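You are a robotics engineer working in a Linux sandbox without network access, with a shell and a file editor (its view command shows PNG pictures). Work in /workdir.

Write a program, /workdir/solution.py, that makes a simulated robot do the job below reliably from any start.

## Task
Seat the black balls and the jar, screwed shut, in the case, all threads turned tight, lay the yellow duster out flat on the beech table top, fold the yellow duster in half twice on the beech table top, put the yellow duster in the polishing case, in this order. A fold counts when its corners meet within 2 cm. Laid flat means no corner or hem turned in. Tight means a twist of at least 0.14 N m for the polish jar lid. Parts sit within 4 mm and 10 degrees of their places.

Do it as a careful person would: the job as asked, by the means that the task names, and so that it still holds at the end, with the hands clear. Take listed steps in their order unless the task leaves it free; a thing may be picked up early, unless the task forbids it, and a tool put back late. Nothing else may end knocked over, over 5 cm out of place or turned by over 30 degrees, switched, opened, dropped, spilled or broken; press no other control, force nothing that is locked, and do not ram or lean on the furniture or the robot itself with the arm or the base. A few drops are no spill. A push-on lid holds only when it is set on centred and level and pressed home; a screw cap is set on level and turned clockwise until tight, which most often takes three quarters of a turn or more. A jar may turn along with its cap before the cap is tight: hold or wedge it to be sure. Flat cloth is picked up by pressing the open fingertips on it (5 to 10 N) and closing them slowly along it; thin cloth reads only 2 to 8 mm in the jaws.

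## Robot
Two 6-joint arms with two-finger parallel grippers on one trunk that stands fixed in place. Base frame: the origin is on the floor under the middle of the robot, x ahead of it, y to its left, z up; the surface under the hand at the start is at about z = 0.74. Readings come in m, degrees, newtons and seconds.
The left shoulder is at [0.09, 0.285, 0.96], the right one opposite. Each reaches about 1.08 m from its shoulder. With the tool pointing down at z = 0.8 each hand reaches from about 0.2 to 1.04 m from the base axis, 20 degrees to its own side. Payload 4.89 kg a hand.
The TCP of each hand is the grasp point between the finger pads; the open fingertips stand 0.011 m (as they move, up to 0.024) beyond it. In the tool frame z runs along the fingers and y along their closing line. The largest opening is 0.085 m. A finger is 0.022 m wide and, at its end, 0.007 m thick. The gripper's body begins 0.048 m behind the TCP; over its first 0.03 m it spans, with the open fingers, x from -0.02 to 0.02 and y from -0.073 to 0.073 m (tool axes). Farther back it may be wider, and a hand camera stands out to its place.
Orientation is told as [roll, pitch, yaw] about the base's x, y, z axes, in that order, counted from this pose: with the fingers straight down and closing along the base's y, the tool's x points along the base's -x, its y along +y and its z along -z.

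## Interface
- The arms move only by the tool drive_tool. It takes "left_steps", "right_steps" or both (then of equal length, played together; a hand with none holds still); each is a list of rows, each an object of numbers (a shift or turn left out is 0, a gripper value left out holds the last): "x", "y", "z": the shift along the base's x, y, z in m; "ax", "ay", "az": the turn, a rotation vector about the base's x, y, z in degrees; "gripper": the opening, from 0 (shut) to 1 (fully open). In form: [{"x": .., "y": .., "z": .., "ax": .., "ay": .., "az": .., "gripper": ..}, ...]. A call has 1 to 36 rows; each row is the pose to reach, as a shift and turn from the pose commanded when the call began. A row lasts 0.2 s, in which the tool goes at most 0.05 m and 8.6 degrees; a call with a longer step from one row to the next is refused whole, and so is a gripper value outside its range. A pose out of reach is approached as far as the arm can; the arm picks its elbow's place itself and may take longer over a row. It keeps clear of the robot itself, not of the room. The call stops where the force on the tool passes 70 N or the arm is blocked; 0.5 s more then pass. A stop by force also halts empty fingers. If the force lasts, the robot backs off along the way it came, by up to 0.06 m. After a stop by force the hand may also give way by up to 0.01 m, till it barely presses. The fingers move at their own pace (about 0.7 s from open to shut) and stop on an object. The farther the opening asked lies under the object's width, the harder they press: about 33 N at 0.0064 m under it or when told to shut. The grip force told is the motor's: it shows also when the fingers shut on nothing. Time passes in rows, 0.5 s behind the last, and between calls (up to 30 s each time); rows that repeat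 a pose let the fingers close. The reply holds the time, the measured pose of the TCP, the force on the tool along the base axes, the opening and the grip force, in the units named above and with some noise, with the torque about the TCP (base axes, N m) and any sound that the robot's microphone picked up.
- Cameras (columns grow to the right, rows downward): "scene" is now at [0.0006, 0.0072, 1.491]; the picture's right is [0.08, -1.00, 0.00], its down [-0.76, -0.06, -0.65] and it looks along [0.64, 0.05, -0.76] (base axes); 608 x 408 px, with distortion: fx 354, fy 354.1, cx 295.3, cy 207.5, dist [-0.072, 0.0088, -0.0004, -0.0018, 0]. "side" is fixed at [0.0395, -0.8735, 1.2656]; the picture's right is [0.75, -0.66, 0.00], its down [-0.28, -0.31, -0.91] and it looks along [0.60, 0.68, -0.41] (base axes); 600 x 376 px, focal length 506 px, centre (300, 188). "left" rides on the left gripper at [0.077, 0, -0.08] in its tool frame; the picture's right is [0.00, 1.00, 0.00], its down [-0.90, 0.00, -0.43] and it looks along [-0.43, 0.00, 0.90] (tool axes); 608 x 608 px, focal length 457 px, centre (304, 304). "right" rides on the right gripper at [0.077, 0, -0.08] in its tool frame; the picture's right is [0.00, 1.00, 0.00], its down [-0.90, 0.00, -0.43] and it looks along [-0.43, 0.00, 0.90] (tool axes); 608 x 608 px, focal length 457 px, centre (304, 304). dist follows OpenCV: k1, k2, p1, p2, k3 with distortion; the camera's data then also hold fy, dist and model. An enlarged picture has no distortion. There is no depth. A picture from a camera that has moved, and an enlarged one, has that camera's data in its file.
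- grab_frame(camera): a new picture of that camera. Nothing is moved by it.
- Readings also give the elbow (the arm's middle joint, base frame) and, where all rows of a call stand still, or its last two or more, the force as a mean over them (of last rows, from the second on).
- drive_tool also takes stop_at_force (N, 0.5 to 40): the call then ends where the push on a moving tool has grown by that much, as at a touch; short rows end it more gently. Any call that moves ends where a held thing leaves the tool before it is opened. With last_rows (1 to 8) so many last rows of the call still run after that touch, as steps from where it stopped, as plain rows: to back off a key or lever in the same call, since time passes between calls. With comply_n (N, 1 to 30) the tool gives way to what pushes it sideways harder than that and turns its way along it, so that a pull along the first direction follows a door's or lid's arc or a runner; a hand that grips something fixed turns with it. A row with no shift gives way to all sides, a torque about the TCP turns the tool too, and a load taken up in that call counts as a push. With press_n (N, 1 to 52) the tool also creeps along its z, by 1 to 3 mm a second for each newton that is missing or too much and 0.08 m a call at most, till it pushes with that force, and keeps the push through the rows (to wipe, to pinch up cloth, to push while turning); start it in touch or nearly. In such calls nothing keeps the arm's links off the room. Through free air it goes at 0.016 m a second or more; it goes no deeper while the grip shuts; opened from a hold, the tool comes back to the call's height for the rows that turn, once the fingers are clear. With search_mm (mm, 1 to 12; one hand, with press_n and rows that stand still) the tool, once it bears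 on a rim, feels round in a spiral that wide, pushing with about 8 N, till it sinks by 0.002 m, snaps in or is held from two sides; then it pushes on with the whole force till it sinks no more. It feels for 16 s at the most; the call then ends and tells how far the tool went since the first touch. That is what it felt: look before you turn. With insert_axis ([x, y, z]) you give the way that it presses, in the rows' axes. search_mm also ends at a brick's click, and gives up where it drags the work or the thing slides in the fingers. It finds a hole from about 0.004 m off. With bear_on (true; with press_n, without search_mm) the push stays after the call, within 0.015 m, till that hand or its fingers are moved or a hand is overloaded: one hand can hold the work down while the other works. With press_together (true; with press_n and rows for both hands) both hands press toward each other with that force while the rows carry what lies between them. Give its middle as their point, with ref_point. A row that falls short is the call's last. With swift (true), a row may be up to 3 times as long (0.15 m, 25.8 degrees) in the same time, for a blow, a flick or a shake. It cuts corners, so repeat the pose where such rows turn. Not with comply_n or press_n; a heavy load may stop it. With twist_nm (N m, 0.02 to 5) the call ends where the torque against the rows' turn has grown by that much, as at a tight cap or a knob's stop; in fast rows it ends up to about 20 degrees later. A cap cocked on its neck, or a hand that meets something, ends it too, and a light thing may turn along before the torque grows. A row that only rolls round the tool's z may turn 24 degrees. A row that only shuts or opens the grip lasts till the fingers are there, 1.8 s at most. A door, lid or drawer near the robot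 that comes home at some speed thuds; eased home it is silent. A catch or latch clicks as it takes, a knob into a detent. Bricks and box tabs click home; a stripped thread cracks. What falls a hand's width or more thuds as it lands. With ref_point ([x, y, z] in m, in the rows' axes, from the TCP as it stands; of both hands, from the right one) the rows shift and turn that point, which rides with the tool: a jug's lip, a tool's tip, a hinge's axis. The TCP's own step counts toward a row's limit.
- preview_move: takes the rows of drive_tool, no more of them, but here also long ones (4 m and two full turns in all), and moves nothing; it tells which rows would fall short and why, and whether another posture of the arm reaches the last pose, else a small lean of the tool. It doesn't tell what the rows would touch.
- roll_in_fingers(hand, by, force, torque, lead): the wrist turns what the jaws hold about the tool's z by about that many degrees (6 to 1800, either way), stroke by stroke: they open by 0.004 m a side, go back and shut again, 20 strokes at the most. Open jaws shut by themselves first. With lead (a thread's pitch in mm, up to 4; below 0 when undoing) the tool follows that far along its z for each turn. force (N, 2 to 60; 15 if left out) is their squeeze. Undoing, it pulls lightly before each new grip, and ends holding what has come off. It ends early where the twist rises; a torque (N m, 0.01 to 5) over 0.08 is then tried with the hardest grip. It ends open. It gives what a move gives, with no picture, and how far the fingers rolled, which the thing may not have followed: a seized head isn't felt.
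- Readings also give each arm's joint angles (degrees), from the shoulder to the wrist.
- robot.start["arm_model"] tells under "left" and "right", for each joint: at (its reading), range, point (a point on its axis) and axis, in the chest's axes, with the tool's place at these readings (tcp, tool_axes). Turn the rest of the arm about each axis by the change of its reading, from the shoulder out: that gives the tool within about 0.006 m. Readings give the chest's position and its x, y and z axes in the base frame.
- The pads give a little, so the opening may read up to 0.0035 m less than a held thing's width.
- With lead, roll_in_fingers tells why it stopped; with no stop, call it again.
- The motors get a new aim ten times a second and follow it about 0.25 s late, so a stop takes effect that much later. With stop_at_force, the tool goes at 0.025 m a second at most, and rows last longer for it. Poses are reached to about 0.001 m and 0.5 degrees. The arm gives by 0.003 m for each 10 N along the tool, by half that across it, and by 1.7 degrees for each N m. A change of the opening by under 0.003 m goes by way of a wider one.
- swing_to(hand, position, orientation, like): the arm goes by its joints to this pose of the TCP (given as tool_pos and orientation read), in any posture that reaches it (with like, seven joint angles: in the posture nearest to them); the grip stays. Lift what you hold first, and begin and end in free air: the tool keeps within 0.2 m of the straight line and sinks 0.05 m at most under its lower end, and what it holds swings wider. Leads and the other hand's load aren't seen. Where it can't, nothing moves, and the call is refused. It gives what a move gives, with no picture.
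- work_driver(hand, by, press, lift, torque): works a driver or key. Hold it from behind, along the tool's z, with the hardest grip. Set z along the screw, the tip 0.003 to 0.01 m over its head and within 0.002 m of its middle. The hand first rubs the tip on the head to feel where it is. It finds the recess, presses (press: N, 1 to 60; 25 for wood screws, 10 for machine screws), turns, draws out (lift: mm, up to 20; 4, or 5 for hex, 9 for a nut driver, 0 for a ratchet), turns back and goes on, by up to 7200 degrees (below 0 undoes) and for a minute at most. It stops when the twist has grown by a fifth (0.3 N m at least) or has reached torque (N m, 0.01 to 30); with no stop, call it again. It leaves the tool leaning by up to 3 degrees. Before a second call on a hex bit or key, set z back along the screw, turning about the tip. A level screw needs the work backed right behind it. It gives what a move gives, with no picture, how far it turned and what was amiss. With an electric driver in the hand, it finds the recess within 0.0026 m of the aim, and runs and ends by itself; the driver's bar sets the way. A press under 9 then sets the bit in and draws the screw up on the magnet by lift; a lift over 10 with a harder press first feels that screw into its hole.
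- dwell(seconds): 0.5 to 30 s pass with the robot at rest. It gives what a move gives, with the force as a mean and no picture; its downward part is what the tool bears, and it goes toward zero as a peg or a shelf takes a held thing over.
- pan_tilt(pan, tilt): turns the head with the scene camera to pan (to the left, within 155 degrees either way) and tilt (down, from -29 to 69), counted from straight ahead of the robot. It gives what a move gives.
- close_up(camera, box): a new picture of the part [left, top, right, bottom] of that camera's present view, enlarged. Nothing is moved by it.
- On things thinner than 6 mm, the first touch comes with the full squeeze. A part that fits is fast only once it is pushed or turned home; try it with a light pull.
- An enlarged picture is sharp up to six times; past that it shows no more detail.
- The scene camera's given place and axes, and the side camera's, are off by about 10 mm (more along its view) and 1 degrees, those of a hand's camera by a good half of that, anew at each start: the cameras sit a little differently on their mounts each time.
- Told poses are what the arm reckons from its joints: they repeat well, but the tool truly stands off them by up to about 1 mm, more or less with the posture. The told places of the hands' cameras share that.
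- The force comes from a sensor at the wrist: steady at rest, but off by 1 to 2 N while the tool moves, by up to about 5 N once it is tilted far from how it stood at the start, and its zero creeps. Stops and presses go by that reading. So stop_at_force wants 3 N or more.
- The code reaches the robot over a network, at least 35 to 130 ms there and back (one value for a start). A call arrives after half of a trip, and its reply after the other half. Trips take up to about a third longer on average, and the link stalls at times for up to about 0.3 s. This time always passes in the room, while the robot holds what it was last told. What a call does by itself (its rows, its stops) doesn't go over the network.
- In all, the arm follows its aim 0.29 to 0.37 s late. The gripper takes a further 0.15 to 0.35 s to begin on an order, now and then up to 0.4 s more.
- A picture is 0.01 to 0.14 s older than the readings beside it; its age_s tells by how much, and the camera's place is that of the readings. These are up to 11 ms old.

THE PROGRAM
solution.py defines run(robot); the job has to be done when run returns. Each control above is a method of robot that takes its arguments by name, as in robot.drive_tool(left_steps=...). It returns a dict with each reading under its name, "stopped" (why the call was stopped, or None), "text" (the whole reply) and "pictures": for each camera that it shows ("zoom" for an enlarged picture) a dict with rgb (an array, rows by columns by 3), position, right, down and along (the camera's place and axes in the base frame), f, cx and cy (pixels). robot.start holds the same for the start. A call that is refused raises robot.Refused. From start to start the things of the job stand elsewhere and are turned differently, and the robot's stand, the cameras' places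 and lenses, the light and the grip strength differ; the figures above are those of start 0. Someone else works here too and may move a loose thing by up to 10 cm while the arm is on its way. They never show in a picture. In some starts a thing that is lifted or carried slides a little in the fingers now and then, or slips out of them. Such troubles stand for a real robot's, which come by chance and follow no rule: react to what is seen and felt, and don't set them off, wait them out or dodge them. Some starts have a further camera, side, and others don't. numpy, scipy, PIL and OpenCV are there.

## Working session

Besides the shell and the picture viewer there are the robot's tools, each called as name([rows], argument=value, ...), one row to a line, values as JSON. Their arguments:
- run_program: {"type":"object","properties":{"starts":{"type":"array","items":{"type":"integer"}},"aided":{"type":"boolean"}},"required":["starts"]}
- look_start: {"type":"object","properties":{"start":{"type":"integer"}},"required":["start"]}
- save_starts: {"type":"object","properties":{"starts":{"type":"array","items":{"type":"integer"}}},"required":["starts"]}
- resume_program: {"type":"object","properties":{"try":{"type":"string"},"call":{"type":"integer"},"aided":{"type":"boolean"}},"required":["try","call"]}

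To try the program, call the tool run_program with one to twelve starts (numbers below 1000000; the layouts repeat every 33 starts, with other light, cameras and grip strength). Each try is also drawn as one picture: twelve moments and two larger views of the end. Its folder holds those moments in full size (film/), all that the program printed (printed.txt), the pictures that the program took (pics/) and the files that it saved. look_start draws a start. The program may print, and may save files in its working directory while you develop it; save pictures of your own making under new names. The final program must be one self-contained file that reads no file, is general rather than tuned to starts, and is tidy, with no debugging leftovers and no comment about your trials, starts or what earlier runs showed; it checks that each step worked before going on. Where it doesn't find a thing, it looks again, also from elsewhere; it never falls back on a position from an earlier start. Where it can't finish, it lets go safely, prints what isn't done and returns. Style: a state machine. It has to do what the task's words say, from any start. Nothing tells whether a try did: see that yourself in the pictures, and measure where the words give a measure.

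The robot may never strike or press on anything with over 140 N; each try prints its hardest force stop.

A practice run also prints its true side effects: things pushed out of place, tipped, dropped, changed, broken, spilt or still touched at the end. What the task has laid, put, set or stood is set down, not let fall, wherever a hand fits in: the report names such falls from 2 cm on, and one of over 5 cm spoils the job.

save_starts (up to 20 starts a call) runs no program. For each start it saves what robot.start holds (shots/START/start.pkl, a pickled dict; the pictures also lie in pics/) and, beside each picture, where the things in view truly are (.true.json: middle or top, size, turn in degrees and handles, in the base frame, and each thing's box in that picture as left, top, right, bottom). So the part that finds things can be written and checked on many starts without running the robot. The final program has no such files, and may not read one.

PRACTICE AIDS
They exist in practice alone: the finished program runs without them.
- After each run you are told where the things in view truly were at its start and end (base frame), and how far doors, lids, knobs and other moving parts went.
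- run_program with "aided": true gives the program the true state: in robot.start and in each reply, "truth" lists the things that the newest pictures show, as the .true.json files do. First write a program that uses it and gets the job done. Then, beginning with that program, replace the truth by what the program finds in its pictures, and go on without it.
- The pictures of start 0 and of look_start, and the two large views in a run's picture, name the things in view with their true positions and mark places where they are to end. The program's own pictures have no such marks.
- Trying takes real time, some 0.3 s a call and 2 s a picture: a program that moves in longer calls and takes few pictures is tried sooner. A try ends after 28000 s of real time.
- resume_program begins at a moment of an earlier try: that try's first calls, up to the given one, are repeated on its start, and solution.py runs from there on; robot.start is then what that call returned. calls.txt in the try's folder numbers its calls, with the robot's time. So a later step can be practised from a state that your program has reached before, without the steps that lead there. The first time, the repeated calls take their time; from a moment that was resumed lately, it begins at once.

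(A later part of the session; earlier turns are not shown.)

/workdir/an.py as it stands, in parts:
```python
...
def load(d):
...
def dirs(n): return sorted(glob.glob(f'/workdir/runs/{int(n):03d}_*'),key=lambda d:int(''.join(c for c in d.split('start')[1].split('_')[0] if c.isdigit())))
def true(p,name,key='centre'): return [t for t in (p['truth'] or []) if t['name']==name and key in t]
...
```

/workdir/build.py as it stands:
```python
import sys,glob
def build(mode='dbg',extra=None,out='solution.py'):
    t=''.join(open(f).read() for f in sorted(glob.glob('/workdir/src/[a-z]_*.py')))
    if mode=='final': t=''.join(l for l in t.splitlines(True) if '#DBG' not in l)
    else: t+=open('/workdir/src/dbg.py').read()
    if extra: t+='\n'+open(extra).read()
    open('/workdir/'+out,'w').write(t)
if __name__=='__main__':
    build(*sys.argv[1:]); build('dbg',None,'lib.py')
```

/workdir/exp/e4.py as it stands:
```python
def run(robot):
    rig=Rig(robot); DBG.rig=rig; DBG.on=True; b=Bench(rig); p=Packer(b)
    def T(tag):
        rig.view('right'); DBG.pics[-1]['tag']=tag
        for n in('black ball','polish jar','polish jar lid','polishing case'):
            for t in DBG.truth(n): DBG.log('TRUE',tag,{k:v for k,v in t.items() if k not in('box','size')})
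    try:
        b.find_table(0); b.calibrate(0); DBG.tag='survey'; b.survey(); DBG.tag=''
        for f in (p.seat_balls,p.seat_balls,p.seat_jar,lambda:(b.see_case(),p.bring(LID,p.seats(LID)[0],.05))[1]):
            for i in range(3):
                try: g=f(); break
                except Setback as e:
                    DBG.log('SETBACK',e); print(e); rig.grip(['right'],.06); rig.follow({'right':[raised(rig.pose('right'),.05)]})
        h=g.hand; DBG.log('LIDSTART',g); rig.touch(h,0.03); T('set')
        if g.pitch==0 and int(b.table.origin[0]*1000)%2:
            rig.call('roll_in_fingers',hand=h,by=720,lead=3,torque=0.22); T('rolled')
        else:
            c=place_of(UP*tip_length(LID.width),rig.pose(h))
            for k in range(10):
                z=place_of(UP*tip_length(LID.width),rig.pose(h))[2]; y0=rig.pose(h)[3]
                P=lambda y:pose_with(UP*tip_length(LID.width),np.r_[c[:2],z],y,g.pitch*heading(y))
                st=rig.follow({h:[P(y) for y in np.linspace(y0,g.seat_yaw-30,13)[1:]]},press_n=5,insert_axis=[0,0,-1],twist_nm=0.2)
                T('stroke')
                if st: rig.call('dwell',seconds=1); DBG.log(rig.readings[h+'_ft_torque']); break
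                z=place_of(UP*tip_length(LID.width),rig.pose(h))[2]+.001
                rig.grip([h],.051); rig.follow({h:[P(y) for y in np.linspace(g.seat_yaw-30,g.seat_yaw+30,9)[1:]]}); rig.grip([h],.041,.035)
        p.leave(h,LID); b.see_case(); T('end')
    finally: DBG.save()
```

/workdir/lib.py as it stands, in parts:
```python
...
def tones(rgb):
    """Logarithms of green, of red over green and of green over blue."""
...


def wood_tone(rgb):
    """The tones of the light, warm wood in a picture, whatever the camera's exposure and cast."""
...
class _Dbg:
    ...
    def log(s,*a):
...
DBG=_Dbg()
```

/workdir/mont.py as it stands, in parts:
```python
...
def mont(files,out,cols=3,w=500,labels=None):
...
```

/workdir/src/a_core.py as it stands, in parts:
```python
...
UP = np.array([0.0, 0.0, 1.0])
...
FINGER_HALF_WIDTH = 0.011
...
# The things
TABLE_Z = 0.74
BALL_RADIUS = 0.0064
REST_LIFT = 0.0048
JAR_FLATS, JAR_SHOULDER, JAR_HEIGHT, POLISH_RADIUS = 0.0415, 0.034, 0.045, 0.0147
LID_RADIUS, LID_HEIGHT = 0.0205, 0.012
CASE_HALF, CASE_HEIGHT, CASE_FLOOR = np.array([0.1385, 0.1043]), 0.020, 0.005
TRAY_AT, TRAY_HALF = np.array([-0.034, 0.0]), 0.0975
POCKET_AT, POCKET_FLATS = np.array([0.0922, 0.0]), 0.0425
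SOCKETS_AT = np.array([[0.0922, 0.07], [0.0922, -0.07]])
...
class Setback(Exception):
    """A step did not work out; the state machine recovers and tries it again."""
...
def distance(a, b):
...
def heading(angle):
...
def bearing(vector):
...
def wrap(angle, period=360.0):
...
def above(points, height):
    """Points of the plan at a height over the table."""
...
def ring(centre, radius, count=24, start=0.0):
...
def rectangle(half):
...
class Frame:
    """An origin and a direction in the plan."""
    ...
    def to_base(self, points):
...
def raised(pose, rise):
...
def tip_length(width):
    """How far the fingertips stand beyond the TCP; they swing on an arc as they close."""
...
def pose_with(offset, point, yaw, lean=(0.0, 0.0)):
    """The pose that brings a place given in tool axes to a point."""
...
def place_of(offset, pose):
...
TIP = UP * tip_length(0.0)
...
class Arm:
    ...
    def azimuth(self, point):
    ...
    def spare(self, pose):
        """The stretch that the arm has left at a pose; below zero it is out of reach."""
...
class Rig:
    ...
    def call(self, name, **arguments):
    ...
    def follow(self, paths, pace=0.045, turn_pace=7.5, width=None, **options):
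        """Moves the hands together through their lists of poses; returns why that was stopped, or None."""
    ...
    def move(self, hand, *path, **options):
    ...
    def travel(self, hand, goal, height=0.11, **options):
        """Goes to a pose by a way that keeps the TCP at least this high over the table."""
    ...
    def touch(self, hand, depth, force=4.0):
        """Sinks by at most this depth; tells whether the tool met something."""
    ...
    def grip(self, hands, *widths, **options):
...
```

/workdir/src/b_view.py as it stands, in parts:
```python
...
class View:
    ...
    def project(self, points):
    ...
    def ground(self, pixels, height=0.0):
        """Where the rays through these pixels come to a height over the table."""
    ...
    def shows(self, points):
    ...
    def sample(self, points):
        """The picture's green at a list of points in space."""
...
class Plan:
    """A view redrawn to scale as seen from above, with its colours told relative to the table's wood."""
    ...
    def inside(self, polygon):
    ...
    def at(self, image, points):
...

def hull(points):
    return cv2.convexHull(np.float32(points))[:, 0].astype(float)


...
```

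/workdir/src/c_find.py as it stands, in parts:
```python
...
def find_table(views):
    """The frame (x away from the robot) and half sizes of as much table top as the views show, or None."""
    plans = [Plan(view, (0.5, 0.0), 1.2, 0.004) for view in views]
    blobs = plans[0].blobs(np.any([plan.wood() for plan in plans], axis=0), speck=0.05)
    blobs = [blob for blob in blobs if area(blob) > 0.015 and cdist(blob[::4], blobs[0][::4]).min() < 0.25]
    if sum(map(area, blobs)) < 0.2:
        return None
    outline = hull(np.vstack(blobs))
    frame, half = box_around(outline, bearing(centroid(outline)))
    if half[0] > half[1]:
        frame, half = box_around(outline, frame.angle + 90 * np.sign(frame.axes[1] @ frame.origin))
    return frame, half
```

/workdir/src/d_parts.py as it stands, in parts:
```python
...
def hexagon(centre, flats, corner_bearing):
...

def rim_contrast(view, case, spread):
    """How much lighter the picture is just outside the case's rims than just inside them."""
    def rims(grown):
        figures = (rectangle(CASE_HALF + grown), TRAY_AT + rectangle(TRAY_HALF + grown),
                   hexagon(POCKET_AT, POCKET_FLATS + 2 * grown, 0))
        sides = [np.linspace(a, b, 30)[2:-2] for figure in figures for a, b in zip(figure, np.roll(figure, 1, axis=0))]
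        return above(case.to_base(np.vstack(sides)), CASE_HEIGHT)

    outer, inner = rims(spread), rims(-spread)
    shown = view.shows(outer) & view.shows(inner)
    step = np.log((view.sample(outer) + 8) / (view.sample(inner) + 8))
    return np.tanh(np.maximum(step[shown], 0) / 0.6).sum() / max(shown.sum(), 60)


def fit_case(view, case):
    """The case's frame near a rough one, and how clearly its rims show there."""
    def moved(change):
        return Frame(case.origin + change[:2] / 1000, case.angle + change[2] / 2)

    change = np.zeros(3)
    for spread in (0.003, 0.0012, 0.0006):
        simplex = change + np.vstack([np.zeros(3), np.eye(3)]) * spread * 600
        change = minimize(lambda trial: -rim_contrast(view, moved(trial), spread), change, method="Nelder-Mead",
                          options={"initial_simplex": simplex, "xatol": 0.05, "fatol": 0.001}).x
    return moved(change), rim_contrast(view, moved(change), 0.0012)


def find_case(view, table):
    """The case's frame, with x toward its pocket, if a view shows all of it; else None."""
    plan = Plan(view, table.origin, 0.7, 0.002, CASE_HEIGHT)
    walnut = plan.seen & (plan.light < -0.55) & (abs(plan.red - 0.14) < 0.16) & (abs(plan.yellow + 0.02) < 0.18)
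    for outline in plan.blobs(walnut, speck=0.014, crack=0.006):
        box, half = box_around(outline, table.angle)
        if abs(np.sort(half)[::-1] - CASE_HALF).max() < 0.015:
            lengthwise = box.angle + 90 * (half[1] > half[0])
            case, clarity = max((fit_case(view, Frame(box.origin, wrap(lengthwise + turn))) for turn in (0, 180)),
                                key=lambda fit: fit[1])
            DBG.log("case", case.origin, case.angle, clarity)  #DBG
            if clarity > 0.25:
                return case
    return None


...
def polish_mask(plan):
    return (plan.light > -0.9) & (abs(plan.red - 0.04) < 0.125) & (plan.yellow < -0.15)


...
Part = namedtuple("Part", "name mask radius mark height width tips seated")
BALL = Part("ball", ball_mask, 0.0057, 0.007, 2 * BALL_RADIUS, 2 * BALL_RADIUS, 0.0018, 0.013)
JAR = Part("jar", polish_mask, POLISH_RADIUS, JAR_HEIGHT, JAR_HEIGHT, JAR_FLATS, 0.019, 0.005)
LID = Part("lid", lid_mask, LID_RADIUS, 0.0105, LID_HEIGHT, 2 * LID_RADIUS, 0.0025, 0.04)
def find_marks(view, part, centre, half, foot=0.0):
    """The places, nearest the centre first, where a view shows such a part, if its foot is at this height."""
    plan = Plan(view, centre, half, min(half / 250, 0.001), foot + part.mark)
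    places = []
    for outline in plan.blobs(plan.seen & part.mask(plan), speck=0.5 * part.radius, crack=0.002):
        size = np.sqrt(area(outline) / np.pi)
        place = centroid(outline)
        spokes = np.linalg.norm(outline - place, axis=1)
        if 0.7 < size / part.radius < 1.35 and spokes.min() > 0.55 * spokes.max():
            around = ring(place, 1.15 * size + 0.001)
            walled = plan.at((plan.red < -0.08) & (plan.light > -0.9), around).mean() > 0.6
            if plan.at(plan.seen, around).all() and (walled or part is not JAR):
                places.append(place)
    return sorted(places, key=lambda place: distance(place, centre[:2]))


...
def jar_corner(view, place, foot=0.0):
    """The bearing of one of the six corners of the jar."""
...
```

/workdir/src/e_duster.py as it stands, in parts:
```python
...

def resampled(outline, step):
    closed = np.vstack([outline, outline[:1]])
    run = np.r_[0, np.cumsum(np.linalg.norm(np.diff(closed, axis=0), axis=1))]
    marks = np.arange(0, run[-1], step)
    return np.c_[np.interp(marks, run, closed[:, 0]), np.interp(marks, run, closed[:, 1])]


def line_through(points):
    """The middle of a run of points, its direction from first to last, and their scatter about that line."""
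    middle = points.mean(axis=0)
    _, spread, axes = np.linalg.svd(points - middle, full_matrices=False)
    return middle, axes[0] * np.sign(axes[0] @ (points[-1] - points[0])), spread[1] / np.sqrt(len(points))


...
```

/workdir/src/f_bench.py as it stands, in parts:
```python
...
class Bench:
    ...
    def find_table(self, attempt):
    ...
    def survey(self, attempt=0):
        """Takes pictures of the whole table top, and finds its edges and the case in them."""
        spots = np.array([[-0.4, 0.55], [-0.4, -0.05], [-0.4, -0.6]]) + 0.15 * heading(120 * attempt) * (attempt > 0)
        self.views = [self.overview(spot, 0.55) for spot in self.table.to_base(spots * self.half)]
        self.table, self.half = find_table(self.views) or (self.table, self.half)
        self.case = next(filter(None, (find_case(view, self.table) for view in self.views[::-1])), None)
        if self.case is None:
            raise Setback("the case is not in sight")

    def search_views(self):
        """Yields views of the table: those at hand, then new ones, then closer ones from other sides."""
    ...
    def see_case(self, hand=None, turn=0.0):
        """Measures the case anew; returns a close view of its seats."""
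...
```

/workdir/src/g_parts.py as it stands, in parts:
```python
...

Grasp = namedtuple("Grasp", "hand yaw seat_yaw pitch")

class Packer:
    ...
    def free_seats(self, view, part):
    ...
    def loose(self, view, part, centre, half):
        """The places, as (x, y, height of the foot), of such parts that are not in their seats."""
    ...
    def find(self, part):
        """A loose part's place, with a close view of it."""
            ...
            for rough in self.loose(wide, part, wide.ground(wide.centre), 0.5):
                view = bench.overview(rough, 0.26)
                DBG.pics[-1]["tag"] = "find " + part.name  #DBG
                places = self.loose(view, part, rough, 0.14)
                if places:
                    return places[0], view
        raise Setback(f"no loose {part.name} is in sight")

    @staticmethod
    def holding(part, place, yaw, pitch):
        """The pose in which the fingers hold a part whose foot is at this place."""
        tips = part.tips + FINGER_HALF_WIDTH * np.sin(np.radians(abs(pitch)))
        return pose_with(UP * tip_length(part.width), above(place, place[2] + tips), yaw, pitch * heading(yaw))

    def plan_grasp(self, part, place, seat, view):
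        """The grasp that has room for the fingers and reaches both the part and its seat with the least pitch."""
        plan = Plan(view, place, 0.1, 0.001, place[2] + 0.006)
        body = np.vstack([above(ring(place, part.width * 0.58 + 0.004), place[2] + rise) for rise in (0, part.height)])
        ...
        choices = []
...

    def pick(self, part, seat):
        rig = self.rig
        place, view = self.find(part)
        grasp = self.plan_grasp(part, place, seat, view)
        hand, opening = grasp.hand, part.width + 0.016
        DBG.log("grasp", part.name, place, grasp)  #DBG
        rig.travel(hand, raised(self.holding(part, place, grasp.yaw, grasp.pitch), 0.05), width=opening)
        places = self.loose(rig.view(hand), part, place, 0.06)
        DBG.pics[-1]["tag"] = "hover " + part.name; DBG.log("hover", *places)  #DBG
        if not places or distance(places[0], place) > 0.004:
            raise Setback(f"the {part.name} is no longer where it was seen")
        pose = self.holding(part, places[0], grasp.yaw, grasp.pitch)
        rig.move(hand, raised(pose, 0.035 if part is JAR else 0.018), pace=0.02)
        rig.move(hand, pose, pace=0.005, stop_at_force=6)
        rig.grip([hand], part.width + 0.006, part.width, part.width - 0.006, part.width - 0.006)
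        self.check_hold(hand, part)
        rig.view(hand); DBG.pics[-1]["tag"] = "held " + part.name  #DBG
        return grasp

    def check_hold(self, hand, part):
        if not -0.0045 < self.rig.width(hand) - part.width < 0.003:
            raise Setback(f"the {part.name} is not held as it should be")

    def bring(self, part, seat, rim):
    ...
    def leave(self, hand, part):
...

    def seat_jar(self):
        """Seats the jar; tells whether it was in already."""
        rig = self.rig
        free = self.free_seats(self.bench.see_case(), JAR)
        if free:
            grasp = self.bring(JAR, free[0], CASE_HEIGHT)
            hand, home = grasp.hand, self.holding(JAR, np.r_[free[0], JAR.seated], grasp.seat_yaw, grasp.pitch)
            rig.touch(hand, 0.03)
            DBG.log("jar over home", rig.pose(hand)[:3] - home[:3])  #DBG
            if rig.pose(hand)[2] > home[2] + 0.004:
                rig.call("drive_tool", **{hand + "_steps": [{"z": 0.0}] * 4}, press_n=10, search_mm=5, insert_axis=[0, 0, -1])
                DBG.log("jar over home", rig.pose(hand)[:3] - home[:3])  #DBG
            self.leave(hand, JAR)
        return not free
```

View /workdir/tmp/m.png

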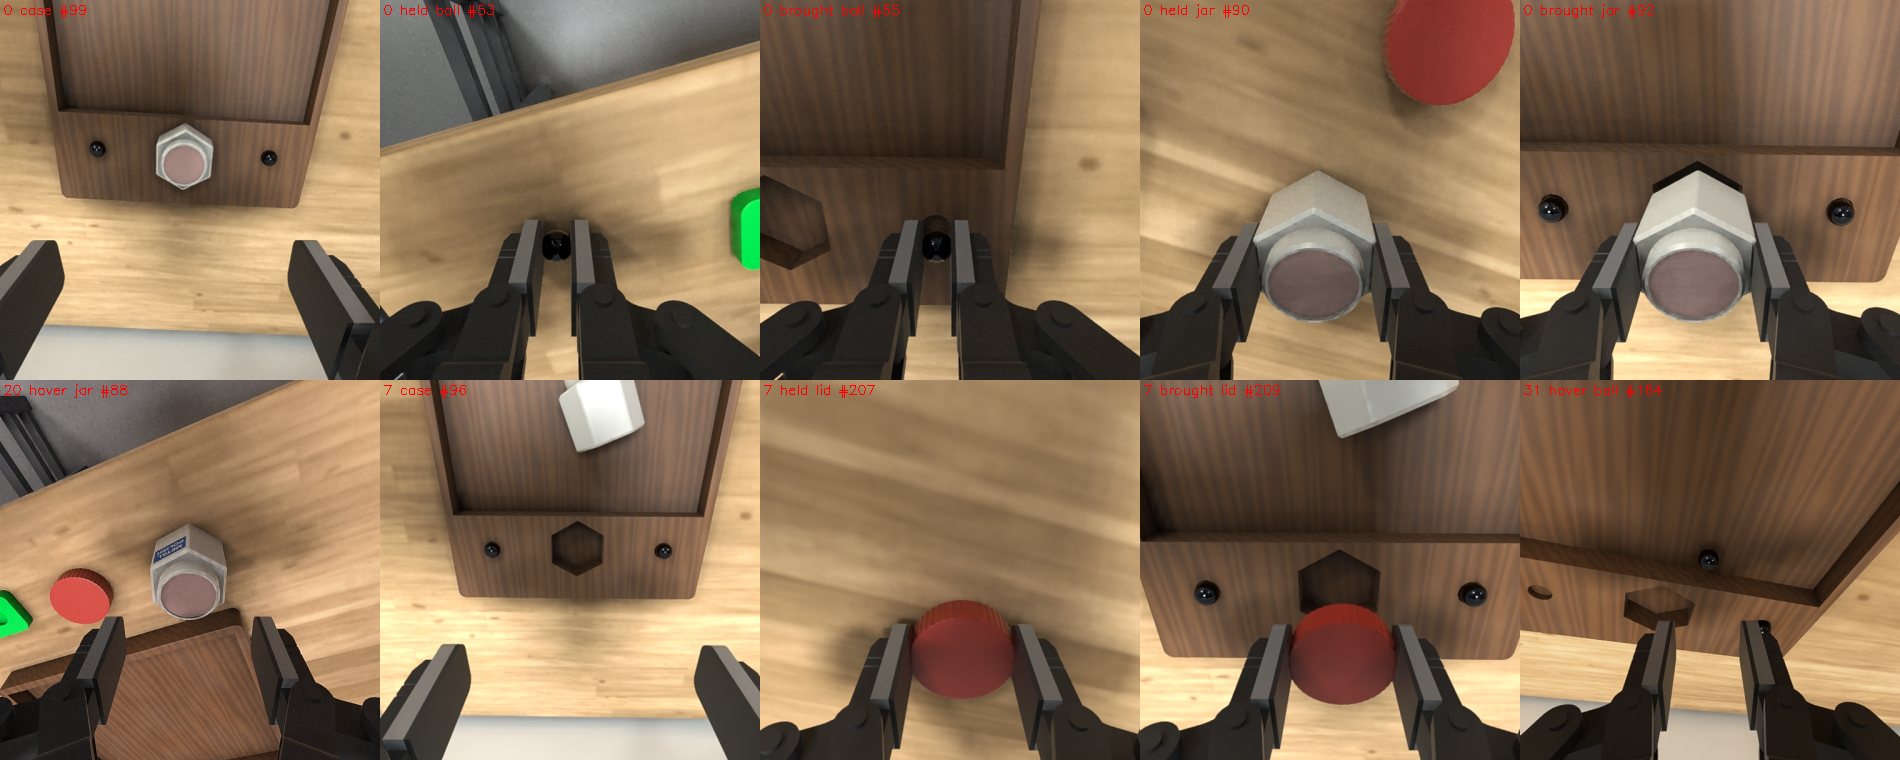

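```bash
cd /workdir && python3 - <<'E'
import re
def sub(f,a,b):
    s=open(f).read(); assert a in s,(f,a); open(f,'w').write(s.replace(a,b))
def fn(f,name,new):
    s=open(f).read()
    m=re.search(r'^( *)(@\w+\n *)?def '+name+r'\(',s,re.M); ind=m.group(1)
    e=re.compile(r'\n+(?= {0,%d}[^ \n])'%len(ind)).search(s,m.end())
    open(f,'w').write(s[:m.start()]+new.strip('\n')+(s[e.start():] if e else '\n'))
import inspect
open('ed.py','w').write('''import re
def sub(f,a,b):
    f='/workdir/src/'+f; s=open(f).read(); assert a in s,(f,a); open(f,'w').write(s.replace(a,b))
def fn(f,name,new):
    f='/workdir/src/'+f; s=open(f).read()
    m=re.search(r'^( *)(@\\w+\\n *)?def '+name+r'\\(',s,re.M); ind=m.group(1)
    e=re.compile(r'\\n+(?= {0,%d}[^ \\n])'%len(ind)).search(s,m.end())
    t=s[:m.start()]+new.strip('\\n')+(s[e.start():] if e else '\\n') if new else (s[:m.start()]+s[e.end():] if e else s[:m.start()].rstrip()+'\\n')
    open(f,'w').write(t)
''')
E
python3 - <<'E'
from ed import *
sub('a_core.py',"= 0.0415, 0.034,","= 0.042, 0.034,")
sub('a_core.py',"TABLE_Z = 0.74\n","TABLE_Z = 0.74\n")
# move resampled to b_view
s=open('src/e_duster.py').read(); i=s.index('def resampled'); j=s.index('def line_through')
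r=s[i:j]; open('src/e_duster.py','w').write(s[:i]+s[j:])
sub('b_view.py','def hull(points):',r+'def hull(points):')
fn('d_parts.py','rim_contrast','''
def case_rims():
    """Points along the case's outer edge, its tray's rim and its pocket's rim, and the ways outward from them."""
    figures = rectangle(CASE_HALF), TRAY_AT + rectangle(TRAY_HALF), hexagon(POCKET_AT, POCKET_FLATS, 0)
    marks = [(point, heading(bearing(b - a) + 90)) for figure in figures
             for a, b in zip(figure, np.roll(figure, 1, axis=0))
             for point in np.linspace(a, b, int(distance(a, b) / 0.003))[1:-1]]
    return np.moveaxis(marks, 1, 0)


RIM_POINTS, RIM_OUTWARD = case_rims()


def rim_contrast(view, case, spread):
    """How much lighter the picture is just outside the case's rims than just inside them."""
    outer, inner = (above(case.to_base(RIM_POINTS + side * RIM_OUTWARD), CASE_HEIGHT) for side in (spread, -spread))
    shown = view.shows(outer)
    step = np.log((view.sample(outer) + 8) / (view.sample(inner) + 8))
    return np.tanh(np.maximum(step[shown], 0) / 0.6).sum() / max(shown.sum(), 100)
''')
sub('d_parts.py','''    change = np.zeros(3)
    for spread in (0.003, 0.0012, 0.0006):''','''    trials = np.array(list(itertools.product(range(-12, 13, 3), range(-9, 10, 3), (-5, 0, 5))), float)
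    change = max(trials, key=lambda trial: rim_contrast(view, moved(trial), 0.0025))
    for spread in (0.002, 0.0007):''')
sub('d_parts.py',"if clarity > 0.25:","if clarity > 0.33:")
sub('d_parts.py',"return (plan.light > -0.9) & (abs(plan.red - 0.04)","return (plan.light > -1.7) & (abs(plan.red - 0.04)")
sub('d_parts.py',"(plan.red < -0.08) & (plan.light > -0.9), around","(plan.red < -0.08) & (plan.light > -1.5), around")
sub('d_parts.py',"0.0018, 0.013)","0.0018, 0.0156)")
sub('c_find.py',"    return frame, half\n","    return frame, half - 0.005\n")
sub('f_bench.py','''        self.case = next(filter(None, (find_case(view, self.table) for view in self.views[::-1])), None)
        if self.case is None:
            raise Setback("the case is not in sight")
''','''        case = next(filter(None, (find_case(view, self.table) for view in self.views[::-1])), None)
        if case is None:
            raise Setback("the case is not in sight")
        self.case = case
''')
fn('g_parts.py','plan_grasp','''
    def room_around(self, part, place, view):
        """A function that tells how far points lie from whatever stands beside a part."""
        case = self.bench.case
        plan = Plan(view, place, 0.1, 0.001, place[2] + 0.006)
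        body = np.vstack([above(ring(place, part.width * 0.58 + 0.004), place[2] + rise) for rise in (0, part.height)])
        others = plan.seen & ((abs(plan.red - 0.05) > 0.18) | (abs(plan.yellow - 0.02) > 0.22)) & (plan.red > -0.5)
        others &= ~plan.inside(hull(view.ground(view.project(body), place[2] + 0.006)))
        others = ndimage.binary_opening(others | (plan.red < -0.5) & (place[2] != REST_LIFT), iterations=2)
        if place[2] + part.tips < CASE_HEIGHT:
            tray = plan.inside(case.to_base(TRAY_AT + rectangle(TRAY_HALF)))
            others |= plan.inside(case.to_base(rectangle(CASE_HALF))) & ~tray
        room = (ndimage.distance_transform_edt(~others) - ndimage.distance_transform_edt(others)) * plan.scale
        return lambda points: plan.at(room, points)

    def plan_grasp(self, part, place, seat, view):
        """The grasp that has room for the fingers and reaches both the part and its seat with the least pitch."""
        room, case = self.room_around(part, place, view), self.bench.case
        fingers = np.array([(x, side * (part.width / 2 + y)) for x in np.linspace(-1, 1, 5) * FINGER_HALF_WIDTH
                            for y in (0.002, 0.008, 0.014, 0.02) for side in (1, -1)])
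        corner, step = (jar_corner(view, place[:2], place[2]), 60) if part is JAR else (case.angle, 15)
        choices = []
        for (hand, arm), angle in itertools.product(self.rig.arms.items(), range(0, 360, step)):
            turn = wrap(corner + angle - arm.azimuth(place))
            yaw, seat_yaw = arm.azimuth(place) + turn, arm.azimuth(seat) + wrap(case.angle - arm.azimuth(seat), 60)
            stations = [(place, yaw)] + [(seat, seat_yaw + swing * (part is LID)) for swing in (-STROKE, STROKE)]
            pitch = next((pitch for pitch in range(0, 31, 2) if all(
                arm.spare(raised(self.holding(part, *station, pitch), rise)) >= 0
                for station in stations for rise in (0, 0.06))), None)
            if pitch is not None:
                for offset in (0.0, 0.0065, -0.0065) if part is BALL else (0.0,):
                    clear = room(Frame(place[:2], yaw).to_base(fingers + (offset, 0))).min()
                    cost = pitch / 10 + abs(turn) / 120 + distance(arm.base[:2], seat[:2]) + 220 * abs(offset)
                    choices.append((cost - 200 * min(clear, 0.015) + 5 * (clear <= 0),
                                    Grasp(hand, yaw, seat_yaw, pitch, offset, clear)))
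        if not choices:
            raise Setback(f"the {part.name} is out of reach")
        return min(choices)[1]
''')
sub('g_parts.py','"hand yaw seat_yaw pitch")','"hand yaw seat_yaw pitch offset room")\nSTROKE = 35')
fn('g_parts.py','holding','''
    @staticmethod
    def holding(part, place, yaw, pitch, offset=0.0):
        """The pose in which the fingers hold a part whose foot is at this place."""
        tips = above(place[:2] + offset * heading(yaw), place[2] + part.tips + FINGER_HALF_WIDTH * np.sin(np.radians(pitch)))
        return pose_with(UP * tip_length(part.width), tips, yaw, pitch * heading(yaw))
''')
fn('g_parts.py','pick','''
    def pick(self, part, seat):
        """Closes a hand on a loose part; returns the grasp and the part's place."""
        rig = self.rig
        place, view = self.find(part)
        grasp = self.plan_grasp(part, place, seat, view)
        hand = grasp.hand
        DBG.log("grasp", part.name, place, *grasp)  #DBG
        rig.travel(hand, raised(self.holding(part, place, grasp.yaw, grasp.pitch), 0.06), width=part.width + 0.016)
        places = self.loose(rig.view(hand), part, place, 0.06)
        DBG.pics[-1]["tag"] = "hover " + part.name; DBG.log("hover", *places)  #DBG
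        if not places or distance(places[0], place) > 0.004:
            raise Setback(f"the {part.name} is no longer where it was seen")
        pose = self.holding(part, places[0], grasp.yaw, grasp.pitch, grasp.offset)
        rig.move(hand, raised(pose, 0.03), pace=0.02)
        if rig.follow({hand: [pose]}, pace=0.004, stop_at_force=5):
            if rig.pose(hand)[2] > pose[2] + 0.004:
                raise Setback(f"the fingers met something beside the {part.name}")
            rig.move(hand, raised(rig.pose(hand), 0.001))
        rig.grip([hand], part.width + 0.006, part.width, 0, 0)
        self.check_hold(hand, part)
        return grasp, places[0]
''')
fn('g_parts.py','bring','''
    def carry(self, part, grasp, place, goal):
        """Takes a held part from its place to another, gently and low over what lies on the way."""
        rig, case = self.rig, self.bench.case
        tall = [(socket, BALL_RADIUS, BALL.seated + BALL.height) for socket in case.to_base(SOCKETS_AT)]
        if part is not JAR:
            jars = [jar for view in self.bench.views for jar in self.loose(view, JAR, case.origin, 0.35)]
            tall += [(jar[:2], 0.025, JAR_HEIGHT + CASE_FLOOR) for jar in jars + [case.to_base(POCKET_AT)]]
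        points = np.linspace(place[:2], goal[:2], int(distance(place[:2], goal[:2]) / 0.015) + 2)
        yaws = np.linspace(rig.pose(grasp.hand)[3], grasp.seat_yaw, len(points))
        feet = [0.007 + max([CASE_HEIGHT] + [height for centre, radius, height in tall
                                             if distance(point, centre) < radius + part.width / 2 + 0.035])
                for point in points]
        way = [self.holding(part, np.r_[point, foot], yaw, grasp.pitch, grasp.offset)
               for point, foot, yaw in [*zip(points, feet, yaws), (goal[:2], goal[2], grasp.seat_yaw)]]
        rig.move(grasp.hand, *way, pace=0.016)
        self.check_hold(grasp.hand, part)

    def in_hand(self, hand, part, foot):
        """Where a held part shows in the hand camera's picture, or None."""
        view = self.rig.view(hand)
        DBG.pics[-1]["tag"] = "held " + part.name  #DBG
        places = find_marks(view, part, place_of(TIP, self.rig.pose(hand)), 0.045, foot)
        return view.project(above(places[0], foot + part.mark)) if places else None

    def bring(self, part, seat, rim):
        """Picks a part up and holds it just over its seat's rim; one that has slid is set aside instead."""
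        goal = np.r_[seat, rim + 0.005]
        grasp, place = self.pick(part, goal)
        first = None if part is BALL else self.in_hand(grasp.hand, part, place[2])
        self.carry(part, grasp, place, goal)
        last = None if first is None else self.in_hand(grasp.hand, part, goal[2])
        DBG.log("in hand", part.name, first, last)  #DBG
        if last is not None and distance(first, last) > 5:
            self.set_aside(part, grasp, seat)
            raise Setback(f"the {part.name} slid in the fingers")
        return grasp

    def set_aside(self, part, grasp, seat):
        """Stands a part in the tray, where it can be gripped anew."""
        self.carry(part, grasp, seat, np.r_[self.bench.case.to_base(TRAY_AT + (0.03, 0)), CASE_FLOOR + 0.015])
        self.rig.touch(grasp.hand, 0.025)
        self.leave(grasp.hand, part)
''')
fn('g_parts.py','seat_jar','''
    def seat_jar(self):
        """Seats the jar; tells whether it was in already."""
        rig = self.rig
        free = self.free_seats(self.bench.see_case(), JAR)
        if not free:
            return True
        grasp = self.bring(JAR, free[0], CASE_HEIGHT)
        hand, home = grasp.hand, self.holding(JAR, np.r_[free[0], JAR.seated], grasp.seat_yaw, grasp.pitch)
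        rig.touch(hand, 0.025, force=12)
        DBG.log("jar over home", rig.pose(hand)[:3] - home[:3])  #DBG
        if rig.pose(hand)[2] > home[2] + 0.006:
            rig.call("drive_tool", **{hand + "_steps": [{"z": 0.0}] * 4}, press_n=12, search_mm=4, insert_axis=[0, 0, -1])
            DBG.log("jar over home", rig.pose(hand)[:3] - home[:3])  #DBG
        if rig.pose(hand)[2] > home[2] + 0.008:
            self.set_aside(JAR, grasp, place_of(TIP, rig.pose(hand)))
            raise Setback("the jar does not enter its pocket")
        self.leave(hand, JAR)
        return False
''')
E
sed -i 's/for f in (p.seat_balls,p.seat_balls,p.seat_jar,/for f in (p.seat_balls,p.seat_balls,p.seat_balls,p.seat_jar,p.seat_jar,/' exp/e4.py
python3 build.py dbg exp/e4.py; python3 - < tmp/a.py | grep " C " | cut -c1-150 | head -5; cat > tmp/b.py <<'E'
from an import *
for d in dirs(6):
    P=load(d);S=[view(p) for p in P if p['tag']=='survey'];table,half=find_table(S);case=find_case(S[2],table);o=[]
    for p in P:
        if p['tag']=='case': o.append(round(float(fit_case(view(p),case)[1]),2))
        for part in (JAR,LID):
            if p['tag'] in('hover '+part.name,'held '+part.name,'brought '+part.name):
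                v=view(p);tip=place_of(UP*tip_length(part.width),p['pose']);foot=0 if p['tag'][0]=='h' else tip[2]-.74-part.tips
                x=find_marks(v,part,tip,.045,foot);o.append((p['tag'][:2]+part.name[0],v.project(above(x[0],foot+part.mark)).round().astype(int).tolist() if x else None))
    print(d[-7:],half.round(3),*o)
E
python3 - < tmp/b.py
```

```text
_start4 C [-2.6  8. ] -0.4 0.38 C [-0.2 -0.3] 0.2 0.51 C [ 0.  -0.7] 0.2 0.68 F [ 0.2 -0.5] 0.2 0.57 
_start6 C [ 0.7 -0.2] -0.1 0.59 C [0.4 0.1] -0.1 0.69 F [0.9 0.3] -0.0 0.55 
_start7 C [0. 0.] 0.1 0.53 C [-0.1  0.2] 0.1 0.68 F [ 0.5 -0.3] 0.2 0.57 
_start9 C [-1.1 -0.1] 0.1 0.53 C [-0.4 -0.1] 0.1 0.68 F [ 0.3 -0.4] 0.2 0.58 
start10 C [-0.  0.] -44.9 0.55 C [-0.2 -0.3] -44.9 0.67 F [-0.2 -0.8] -44.9 0.58 
_start0 [0.289 0.597] 0.61 0.61 0.61 ('hoj', [284, 337]) ('hej', None) ('brj', None) 0.49 0.53 0.52 0.52 0.52 0.52
_start1 [0.289 0.595] 0.63 0.63 0.63 0.63 0.63 ('hoj', [299, 357]) ('hej', None) ('brj', None) 0.52 0.54 0.54 0.54 0.54 0.54
_start2 [0.287 0.597] 0.63 0.61 0.6 ('hoj', [278, 339]) ('hej', None) ('brj', None) 0.51 0.52 0.52 0.52 0.52 0.52
_start3 [0.291 0.599] 0.61 0.61 0.62 ('hoj', [299, 359]) ('hej', [299, 471]) ('brj', None) 0.53
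_start7 [0.289 0.598] 0.65 0.66 0.65 ('hoj', [320, 366]) ('hej', None) 0.65 0.66 0.66 ('hol', [320, 334]) ('hel', [325, 439]) ('brl', [325, 446]) 0.65
start12 [0.291 0.599] 0.63 0.63 0.63 ('hoj', [307, 327]) ('hej', None) ('brj', None) 0.52 0.52 0.51 0.52
start20 [0.291 0.595] 0.49 0.5 0.5 ('hoj', None) 0.5 ('hoj', None) 0.5 ('hoj', None) 0.55 ('hol', [302, 309]) ('hel', [300, 411]) ('brl', [298, 410]) 0.5
start31 [0.287 0.597] 0.72 0.73 0.72 0.72 0.72 0.72 ('hoj', None) 0.72 ('hoj', None) 0.72 ('hoj', None) 0.72 ('hol', [297, 290]) ('hel', None) ('brl', None) 0.71
```

```bash
cd /workdir && cat > tmp/c.py <<'E'
from an import *
np.set_printoptions(precision=2,suppress=True,linewidth=200)
ims=[]
for s,tag in((20,'hover jar'),(31,'hover jar'),(0,'held jar'),(0,'brought jar')):
    p=[p for p in load(f'runs/006_start{s}') if p['tag']==tag][0];v=view(p);t=true(p,'polish jar')[0];c=np.array(t['centre'])
    pl=Plan(v,c,.04,.0003,t['foot_top_z'][1]-.74);T=np.stack([pl.light,pl.red,pl.yellow],-1)
    print(s,wood_tone(v.rgb),np.median(pl.at(T,ring(c,.008)),0),np.median(pl.at(T,ring(c,.0175)),0))
    ims+=[pl.rgb[...,::-1].copy(),(JAR.mask(pl)*255).astype('u1')]
mont(ims,'tmp/m.png',8,170)
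E
python3 - < tmp/c.py
```

```text
20 [5.1  0.22 0.29] [-0.33  0.01 -0.24] [-0.13 -0.13 -0.18]
31 [5.22 0.21 0.34] [-0.3   0.   -0.24] [-0.1  -0.12 -0.2 ]
0 [5.03 0.18 0.31] [-0.5  -0.01 -0.26] [-0.08 -0.14 -0.22]
0 [5.39 0.15 0.28] [-0.64  0.02 -0.24] [-0.19 -0.13 -0.21]
```

View /workdir/tmp/m.png

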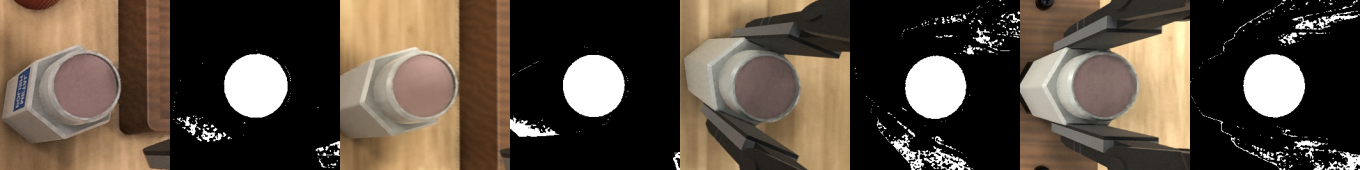

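```bash
cd /workdir && python3 - <<'E'
from ed import *
sub('d_parts.py',"around).mean() > 0.6","around).mean() > 0.25")
open('src/d_parts.py','a').write('''

def slide_between(before, after, rim, search=30):
    """By how many pixels a held part, with this rim in the first view, has moved in the second."""
    first, second = (np.float32(np.pad(tones(view.rgb) * (0.15, 1, 1), [(search, search)] * 2 + [(0, 0)], "edge"))
                     for view in (before, after))
    left, top, width, height = cv2.boundingRect(before.project(rim))
    fit = cv2.matchTemplate(second[top:, left:][:height + 2 * search, :width + 2 * search],
                            first[top + search:, left + search:][:height, :width], cv2.TM_CCOEFF_NORMED)
    DBG.log("slide", np.subtract(cv2.minMaxLoc(fit)[3], search), fit.max())  #DBG
    return distance(cv2.minMaxLoc(fit)[3], (search, search))
''')
fn('g_parts.py','in_hand','')
fn('g_parts.py','bring','''
    def bring(self, part, seat, rim):
        """Picks a part up and holds it just over its seat's rim; one that has slid is set aside instead."""
        goal = np.r_[seat, rim + 0.005]
        grasp, place = self.pick(part, goal)
        before = self.rig.view(grasp.hand)
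        DBG.pics[-1]["tag"] = "held " + part.name  #DBG
        self.carry(part, grasp, place, goal)
        slide = slide_between(before, self.rig.view(grasp.hand), above(ring(place, part.radius + 0.002), place[2] + part.mark))
        DBG.pics[-1]["tag"] = "brought " + part.name  #DBG
        if slide > 6 and part is not BALL:
            self.set_aside(part, grasp, seat)
            raise Setback(f"the {part.name} slid in the fingers")
        return grasp
''')
E
python3 build.py dbg exp/e4.py; cat > tmp/b.py <<'E'
from an import *
DBG.log=lambda *a:print(*a[1:],end='; ')
for d in dirs(6):
    P=load(d)
    for a,b in zip(P,P[1:]):
        for part in (BALL,JAR,LID):
            if a['tag']=='held '+part.name and b['tag']=='brought '+part.name:
                print(part.name,end=' ');slide_between(view(a),view(b),above(ring(place_of(TIP,a['pose']),part.radius+.002),part.mark))
    print()
E
python3 - < tmp/b.py
```

```text
ball [0 0] 0.82653236; ball [0 0] 0.83982825; jar [0 0] 0.9713947; 
ball [ 0 -1] 0.86295253; jar [0 0] 0.982279; 
ball [-1  6] 0.794615; ball [0 0] 0.8565614; jar [0 0] 0.9765653; 
ball [0 0] 0.8699085; ball [0 0] 0.8790786; jar [0 0] 0.58491004; 
ball [0 0] 0.79221976; ball [0 0] 0.8650464; lid [1 6] 0.8976351; 
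ball [ 2 30] 0.05788321; ball [0 0] 0.8109951; jar [0 0] 0.9609396; 
ball [ 0 -1] 0.763581; ball [0 0] 0.7930184; lid [ 0 -1] 0.8974114; 
ball [0 0] 0.8941913; lid [0 0] 0.85288936; 
```

run_program(starts=[0,1,3,12,20,31], aided=true)

```text
start 0: the program ran to its end; ended at 238 s after 151 calls; force stops 0; side effects: none; picture: runs/007_start0/film.png
truly, at the start (base frame, m): polish jar middle [0.613, -0.04, 0.763], turned 111.0 degrees; black ball middle [0.502, -0.427, 0.746], turned -173.0 degrees; black ball middle [0.483, -0.158, 0.746], turned -74.0 degrees; polish jar lid middle [0.529, -0.025, 0.746], turned -83.0 degrees; yellow duster middle [0.62, 0.368, 0.761], its own corners [[0.603, 0.38, 0.742], [0.622, 0.272, 0.741], [0.582, 0.434, 0.767], [0.62, 0.468, 0.741]], 19% lying open; beech table top top [0.743, 0.08, 0.74], turned 90.0 degrees; polishing case top [0.679, -0.235, 0.745], turned -90.0 degrees; ball rest middle [0.517, -0.318, 0.744], turned 0.0 degrees; polishing case middle [0.713, -0.235, 0.75], turned -90.0 degrees; light switch rocker middle [1.034, 0.55, 1.143], turned to 7.0 degrees (shut -7.0, open 7.0)
truly, at the end (base frame, m): polish jar middle [0.807, -0.234, 0.767], turned 90.0 degrees; black ball middle [0.807, -0.165, 0.762], turned -158.0 degrees; black ball middle [0.807, -0.305, 0.762], turned -88.0 degrees; polish jar lid middle [0.807, -0.234, 0.789], turned -28.0 degrees; yellow duster middle [0.62, 0.368, 0.761], its own corners [[0.603, 0.38, 0.742], [0.622, 0.272, 0.741], [0.582, 0.434, 0.767], [0.62, 0.468, 0.741]], 19% lying open; beech table top top [0.743, 0.08, 0.74], turned 90.0 degrees; polishing case top [0.681, -0.234, 0.745], turned -90.0 degrees; polishing case middle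 [0.715, -0.234, 0.75], turned -90.0 degrees; ball rest middle [0.517, -0.318, 0.744], turned 0.0 degrees
truly, parts that move: light switch rocker turns from -7 (shut) to 7 (open) degrees: 7 at the start, 7 to 7 on the way, 7 at the end

start 1: the program ran to its end; ended at 245 s after 149 calls; force stops 0; side effects: none; picture: runs/007_start1/film.png
truly, at the start (base frame, m): polish jar middle [0.503, -0.173, 0.763], turned -91.0 degrees; black ball middle [0.511, -0.238, 0.751], turned -99.0 degrees; black ball middle [0.538, -0.333, 0.746], turned 11.0 degrees; polish jar lid middle [0.586, -0.031, 0.746], turned 66.0 degrees; yellow duster middle [0.674, 0.459, 0.762], its own corners [[0.671, 0.469, 0.741], [0.635, 0.357, 0.741], [0.63, 0.455, 0.789], [0.727, 0.56, 0.74]], 23% lying open; beech table top top [0.743, 0.08, 0.74], turned 90.0 degrees; polishing case top [0.679, -0.235, 0.745], turned -90.0 degrees; ball rest middle [0.507, -0.258, 0.744], turned -13.0 degrees; polishing case middle [0.713, -0.235, 0.75], turned -90.0 degrees; light switch rocker middle [1.034, 0.55, 1.143], turned to 7.0 degrees (shut -7.0, open 7.0)
truly, at the end (base frame, m): polish jar middle [0.805, -0.236, 0.767], turned -150.0 degrees; black ball middle [0.805, -0.306, 0.762], turned -99.0 degrees; black ball middle [0.805, -0.166, 0.762], turned 12.0 degrees; polish jar lid middle [0.805, -0.236, 0.789], turned 119.0 degrees; yellow duster middle [0.674, 0.459, 0.762], its own corners [[0.671, 0.469, 0.741], [0.635, 0.357, 0.741], [0.63, 0.455, 0.789], [0.727, 0.56, 0.74]], 23% lying open; beech table top top [0.743, 0.08, 0.74], turned 90.0 degrees; polishing case top [0.679, -0.235, 0.745], turned -90.0 degrees; polishing case middle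 [0.713, -0.235, 0.75], turned -90.0 degrees; ball rest middle [0.507, -0.258, 0.744], turned -13.0 degrees
truly, parts that move: light switch rocker turns from -7 (shut) to 7 (open) degrees: 7 at the start, 7 to 7 on the way, 7 at the end

start 3: the program ran to its end; ended at 225 s after 141 calls; force stops 0; side effects: none; picture: runs/007_start3/film.png
truly, at the start (base frame, m): polish jar middle [0.606, -0.455, 0.763], turned -111.0 degrees; black ball middle [0.71, -0.464, 0.746], turned 165.0 degrees; black ball middle [0.658, -0.037, 0.746], turned -55.0 degrees; polish jar lid middle [0.723, -0.019, 0.746], turned -124.0 degrees; yellow duster middle [0.77, 0.311, 0.76], its own corners [[0.752, 0.31, 0.745], [0.776, 0.208, 0.742], [0.724, 0.309, 0.802], [0.814, 0.446, 0.743]], 19% lying open; beech table top top [0.843, 0.03, 0.74], turned 90.0 degrees; polishing case top [0.779, -0.285, 0.745], turned -90.0 degrees; ball rest middle [0.617, -0.368, 0.744], turned 0.0 degrees
truly, at the end (base frame, m): polish jar middle [0.905, -0.285, 0.767], turned -151.0 degrees; black ball middle [0.905, -0.214, 0.762], turned -168.0 degrees; black ball middle [0.906, -0.355, 0.762], turned -69.0 degrees; polish jar lid middle [0.905, -0.285, 0.79], turned 18.0 degrees; yellow duster middle [0.77, 0.311, 0.76], its own corners [[0.752, 0.31, 0.745], [0.776, 0.208, 0.742], [0.724, 0.309, 0.802], [0.814, 0.446, 0.743]], 19% lying open; beech table top top [0.843, 0.03, 0.74], turned 90.0 degrees; polishing case top [0.779, -0.285, 0.745], turned -90.0 degrees; polishing case middle [0.813, -0.285, 0.75], turned -90.0 degrees; ball rest middle [0.617, -0.368, 0.744], turned 0.0 degrees

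start 12: the program crashed; ended at 443 s after 275 calls; force stops 0; side effects: none; picture: runs/007_start12/film.png
truly, at the start (base frame, m): polish jar middle [0.708, -0.464, 0.763], turned -115.0 degrees; black ball middle [0.599, -0.207, 0.746], turned -95.0 degrees; black ball middle [0.578, -0.326, 0.751], turned -79.0 degrees; polish jar lid middle [0.672, -0.104, 0.746], turned -151.0 degrees; yellow duster middle [0.776, 0.351, 0.762], its own corners [[0.786, 0.357, 0.74], [0.767, 0.25, 0.742], [0.723, 0.362, 0.765], [0.825, 0.466, 0.741]], 23% lying open; beech table top top [0.793, 0.03, 0.74], turned 90.0 degrees; polishing case top [0.729, -0.285, 0.745], turned -90.0 degrees; ball rest middle [0.571, -0.306, 0.744], turned 23.0 degrees; polishing case middle [0.763, -0.285, 0.75], turned -90.0 degrees
truly, at the end (base frame, m): polish jar middle [0.855, -0.284, 0.767], turned -90.0 degrees; black ball middle [0.855, -0.355, 0.762], turned -95.0 degrees; black ball middle [0.855, -0.215, 0.762], turned -83.0 degrees; polish jar lid middle [0.672, -0.104, 0.746], turned -151.0 degrees; yellow duster middle [0.776, 0.351, 0.762], its own corners [[0.786, 0.357, 0.74], [0.767, 0.25, 0.742], [0.723, 0.362, 0.765], [0.825, 0.466, 0.741]], 23% lying open; beech table top top [0.793, 0.03, 0.74], turned 90.0 degrees; polishing case top [0.729, -0.285, 0.745], turned -90.0 degrees
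the case's rims do not show
the case's rims do not show
the case's rims do not show
the case's rims do not show
the case's rims do not show
the case's rims do not show
Traceback (most recent call last):
  File "solution.py", line 1050, in run
    h=g.hand; DBG.log('LIDSTART',g); rig.touch(h,0.03); T('set')
      ^^^^^^
AttributeError: 'bool' object has no attribute 'hand'

start 20: the program ran to its end; ended at 268 s after 153 calls; force stops 0; side effects: none; picture: runs/007_start20/film.png
truly, at the start (base frame, m): polish jar middle [0.673, -0.099, 0.763], turned -171.0 degrees; black ball middle [0.765, -0.329, 0.746], turned 27.0 degrees; polish jar lid middle [0.673, -0.18, 0.746], turned -36.0 degrees; yellow duster middle [0.851, 0.407, 0.759], its own corners [[0.865, 0.403, 0.741], [0.836, 0.302, 0.746], [0.847, 0.419, 0.797], [0.901, 0.54, 0.741]], 24% lying open; beech table top top [0.893, 0.13, 0.74], turned 90.0 degrees; polishing case top [0.829, -0.185, 0.745], turned -90.0 degrees; ball rest middle [0.667, -0.268, 0.744], turned 0.0 degrees; polishing case middle [0.863, -0.185, 0.75], turned -90.0 degrees
truly, at the end (base frame, m): polish jar middle [0.955, -0.186, 0.767], turned 152.0 degrees; black ball middle [0.955, -0.115, 0.762], turned 27.0 degrees; black ball middle [0.956, -0.255, 0.762], turned -149.0 degrees; polish jar lid middle [0.955, -0.186, 0.789], turned 7.0 degrees; yellow duster middle [0.851, 0.407, 0.759], its own corners [[0.865, 0.403, 0.741], [0.836, 0.302, 0.746], [0.847, 0.419, 0.797], [0.901, 0.54, 0.741]], 24% lying open; beech table top top [0.893, 0.13, 0.74], turned 90.0 degrees; polishing case top [0.829, -0.185, 0.745], turned -90.0 degrees; polishing case middle [0.863, -0.185, 0.75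], turned -90.0 degrees; ball rest middle [0.667, -0.268, 0.744], turned 0.0 degrees

start 31: the program crashed; ended at 507 s after 295 calls; force stops 0; side effects: none; picture: runs/007_start31/film.png
truly, at the start (base frame, m): polish jar middle [0.706, -0.131, 0.763], turned 15.0 degrees; black ball middle [0.685, -0.198, 0.746], turned -125.0 degrees; black ball middle [0.759, 0.073, 0.746], turned -46.0 degrees; polish jar lid middle [0.823, -0.358, 0.746], turned 70.0 degrees; yellow duster middle [0.896, 0.485, 0.76], its own corners [[0.929, 0.459, 0.741], [0.864, 0.374, 0.759], [0.867, 0.515, 0.79], [0.945, 0.629, 0.741]], 26% lying open; beech table top top [0.943, 0.13, 0.74], turned 90.0 degrees; polishing case top [0.879, -0.185, 0.745], turned -90.0 degrees; ball rest middle [0.717, -0.268, 0.744], turned 0.0 degrees; polishing case middle [0.913, -0.185, 0.75], turned -90.0 degrees
truly, at the end (base frame, m): polish jar middle [1.006, -0.183, 0.767], turned 30.0 degrees; black ball middle [1.005, -0.113, 0.762], turned -99.0 degrees; black ball middle [1.006, -0.253, 0.762], turned -75.0 degrees; polish jar lid middle [0.823, -0.358, 0.746], turned 70.0 degrees; yellow duster middle [0.896, 0.485, 0.76], its own corners [[0.929, 0.459, 0.741], [0.864, 0.374, 0.759], [0.867, 0.515, 0.79], [0.945, 0.629, 0.741]], 26% lying open; beech table top top [0.943, 0.13, 0.74], turned 90.0 degrees; polishing case top [0.879, -0.183, 0.745], turned -90.0 degrees
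the case's rims do not show
the case's rims do not show
the case's rims do not show
the case's rims do not show
the case's rims do not show
the case's rims do not show
Traceback (most recent call last):
  File "solution.py", line 1050, in run
    h=g.hand; DBG.log('LIDSTART',g); rig.touch(h,0.03); T('set')
      ^^^^^^
AttributeError: 'bool' object has no attribute 'hand'
```

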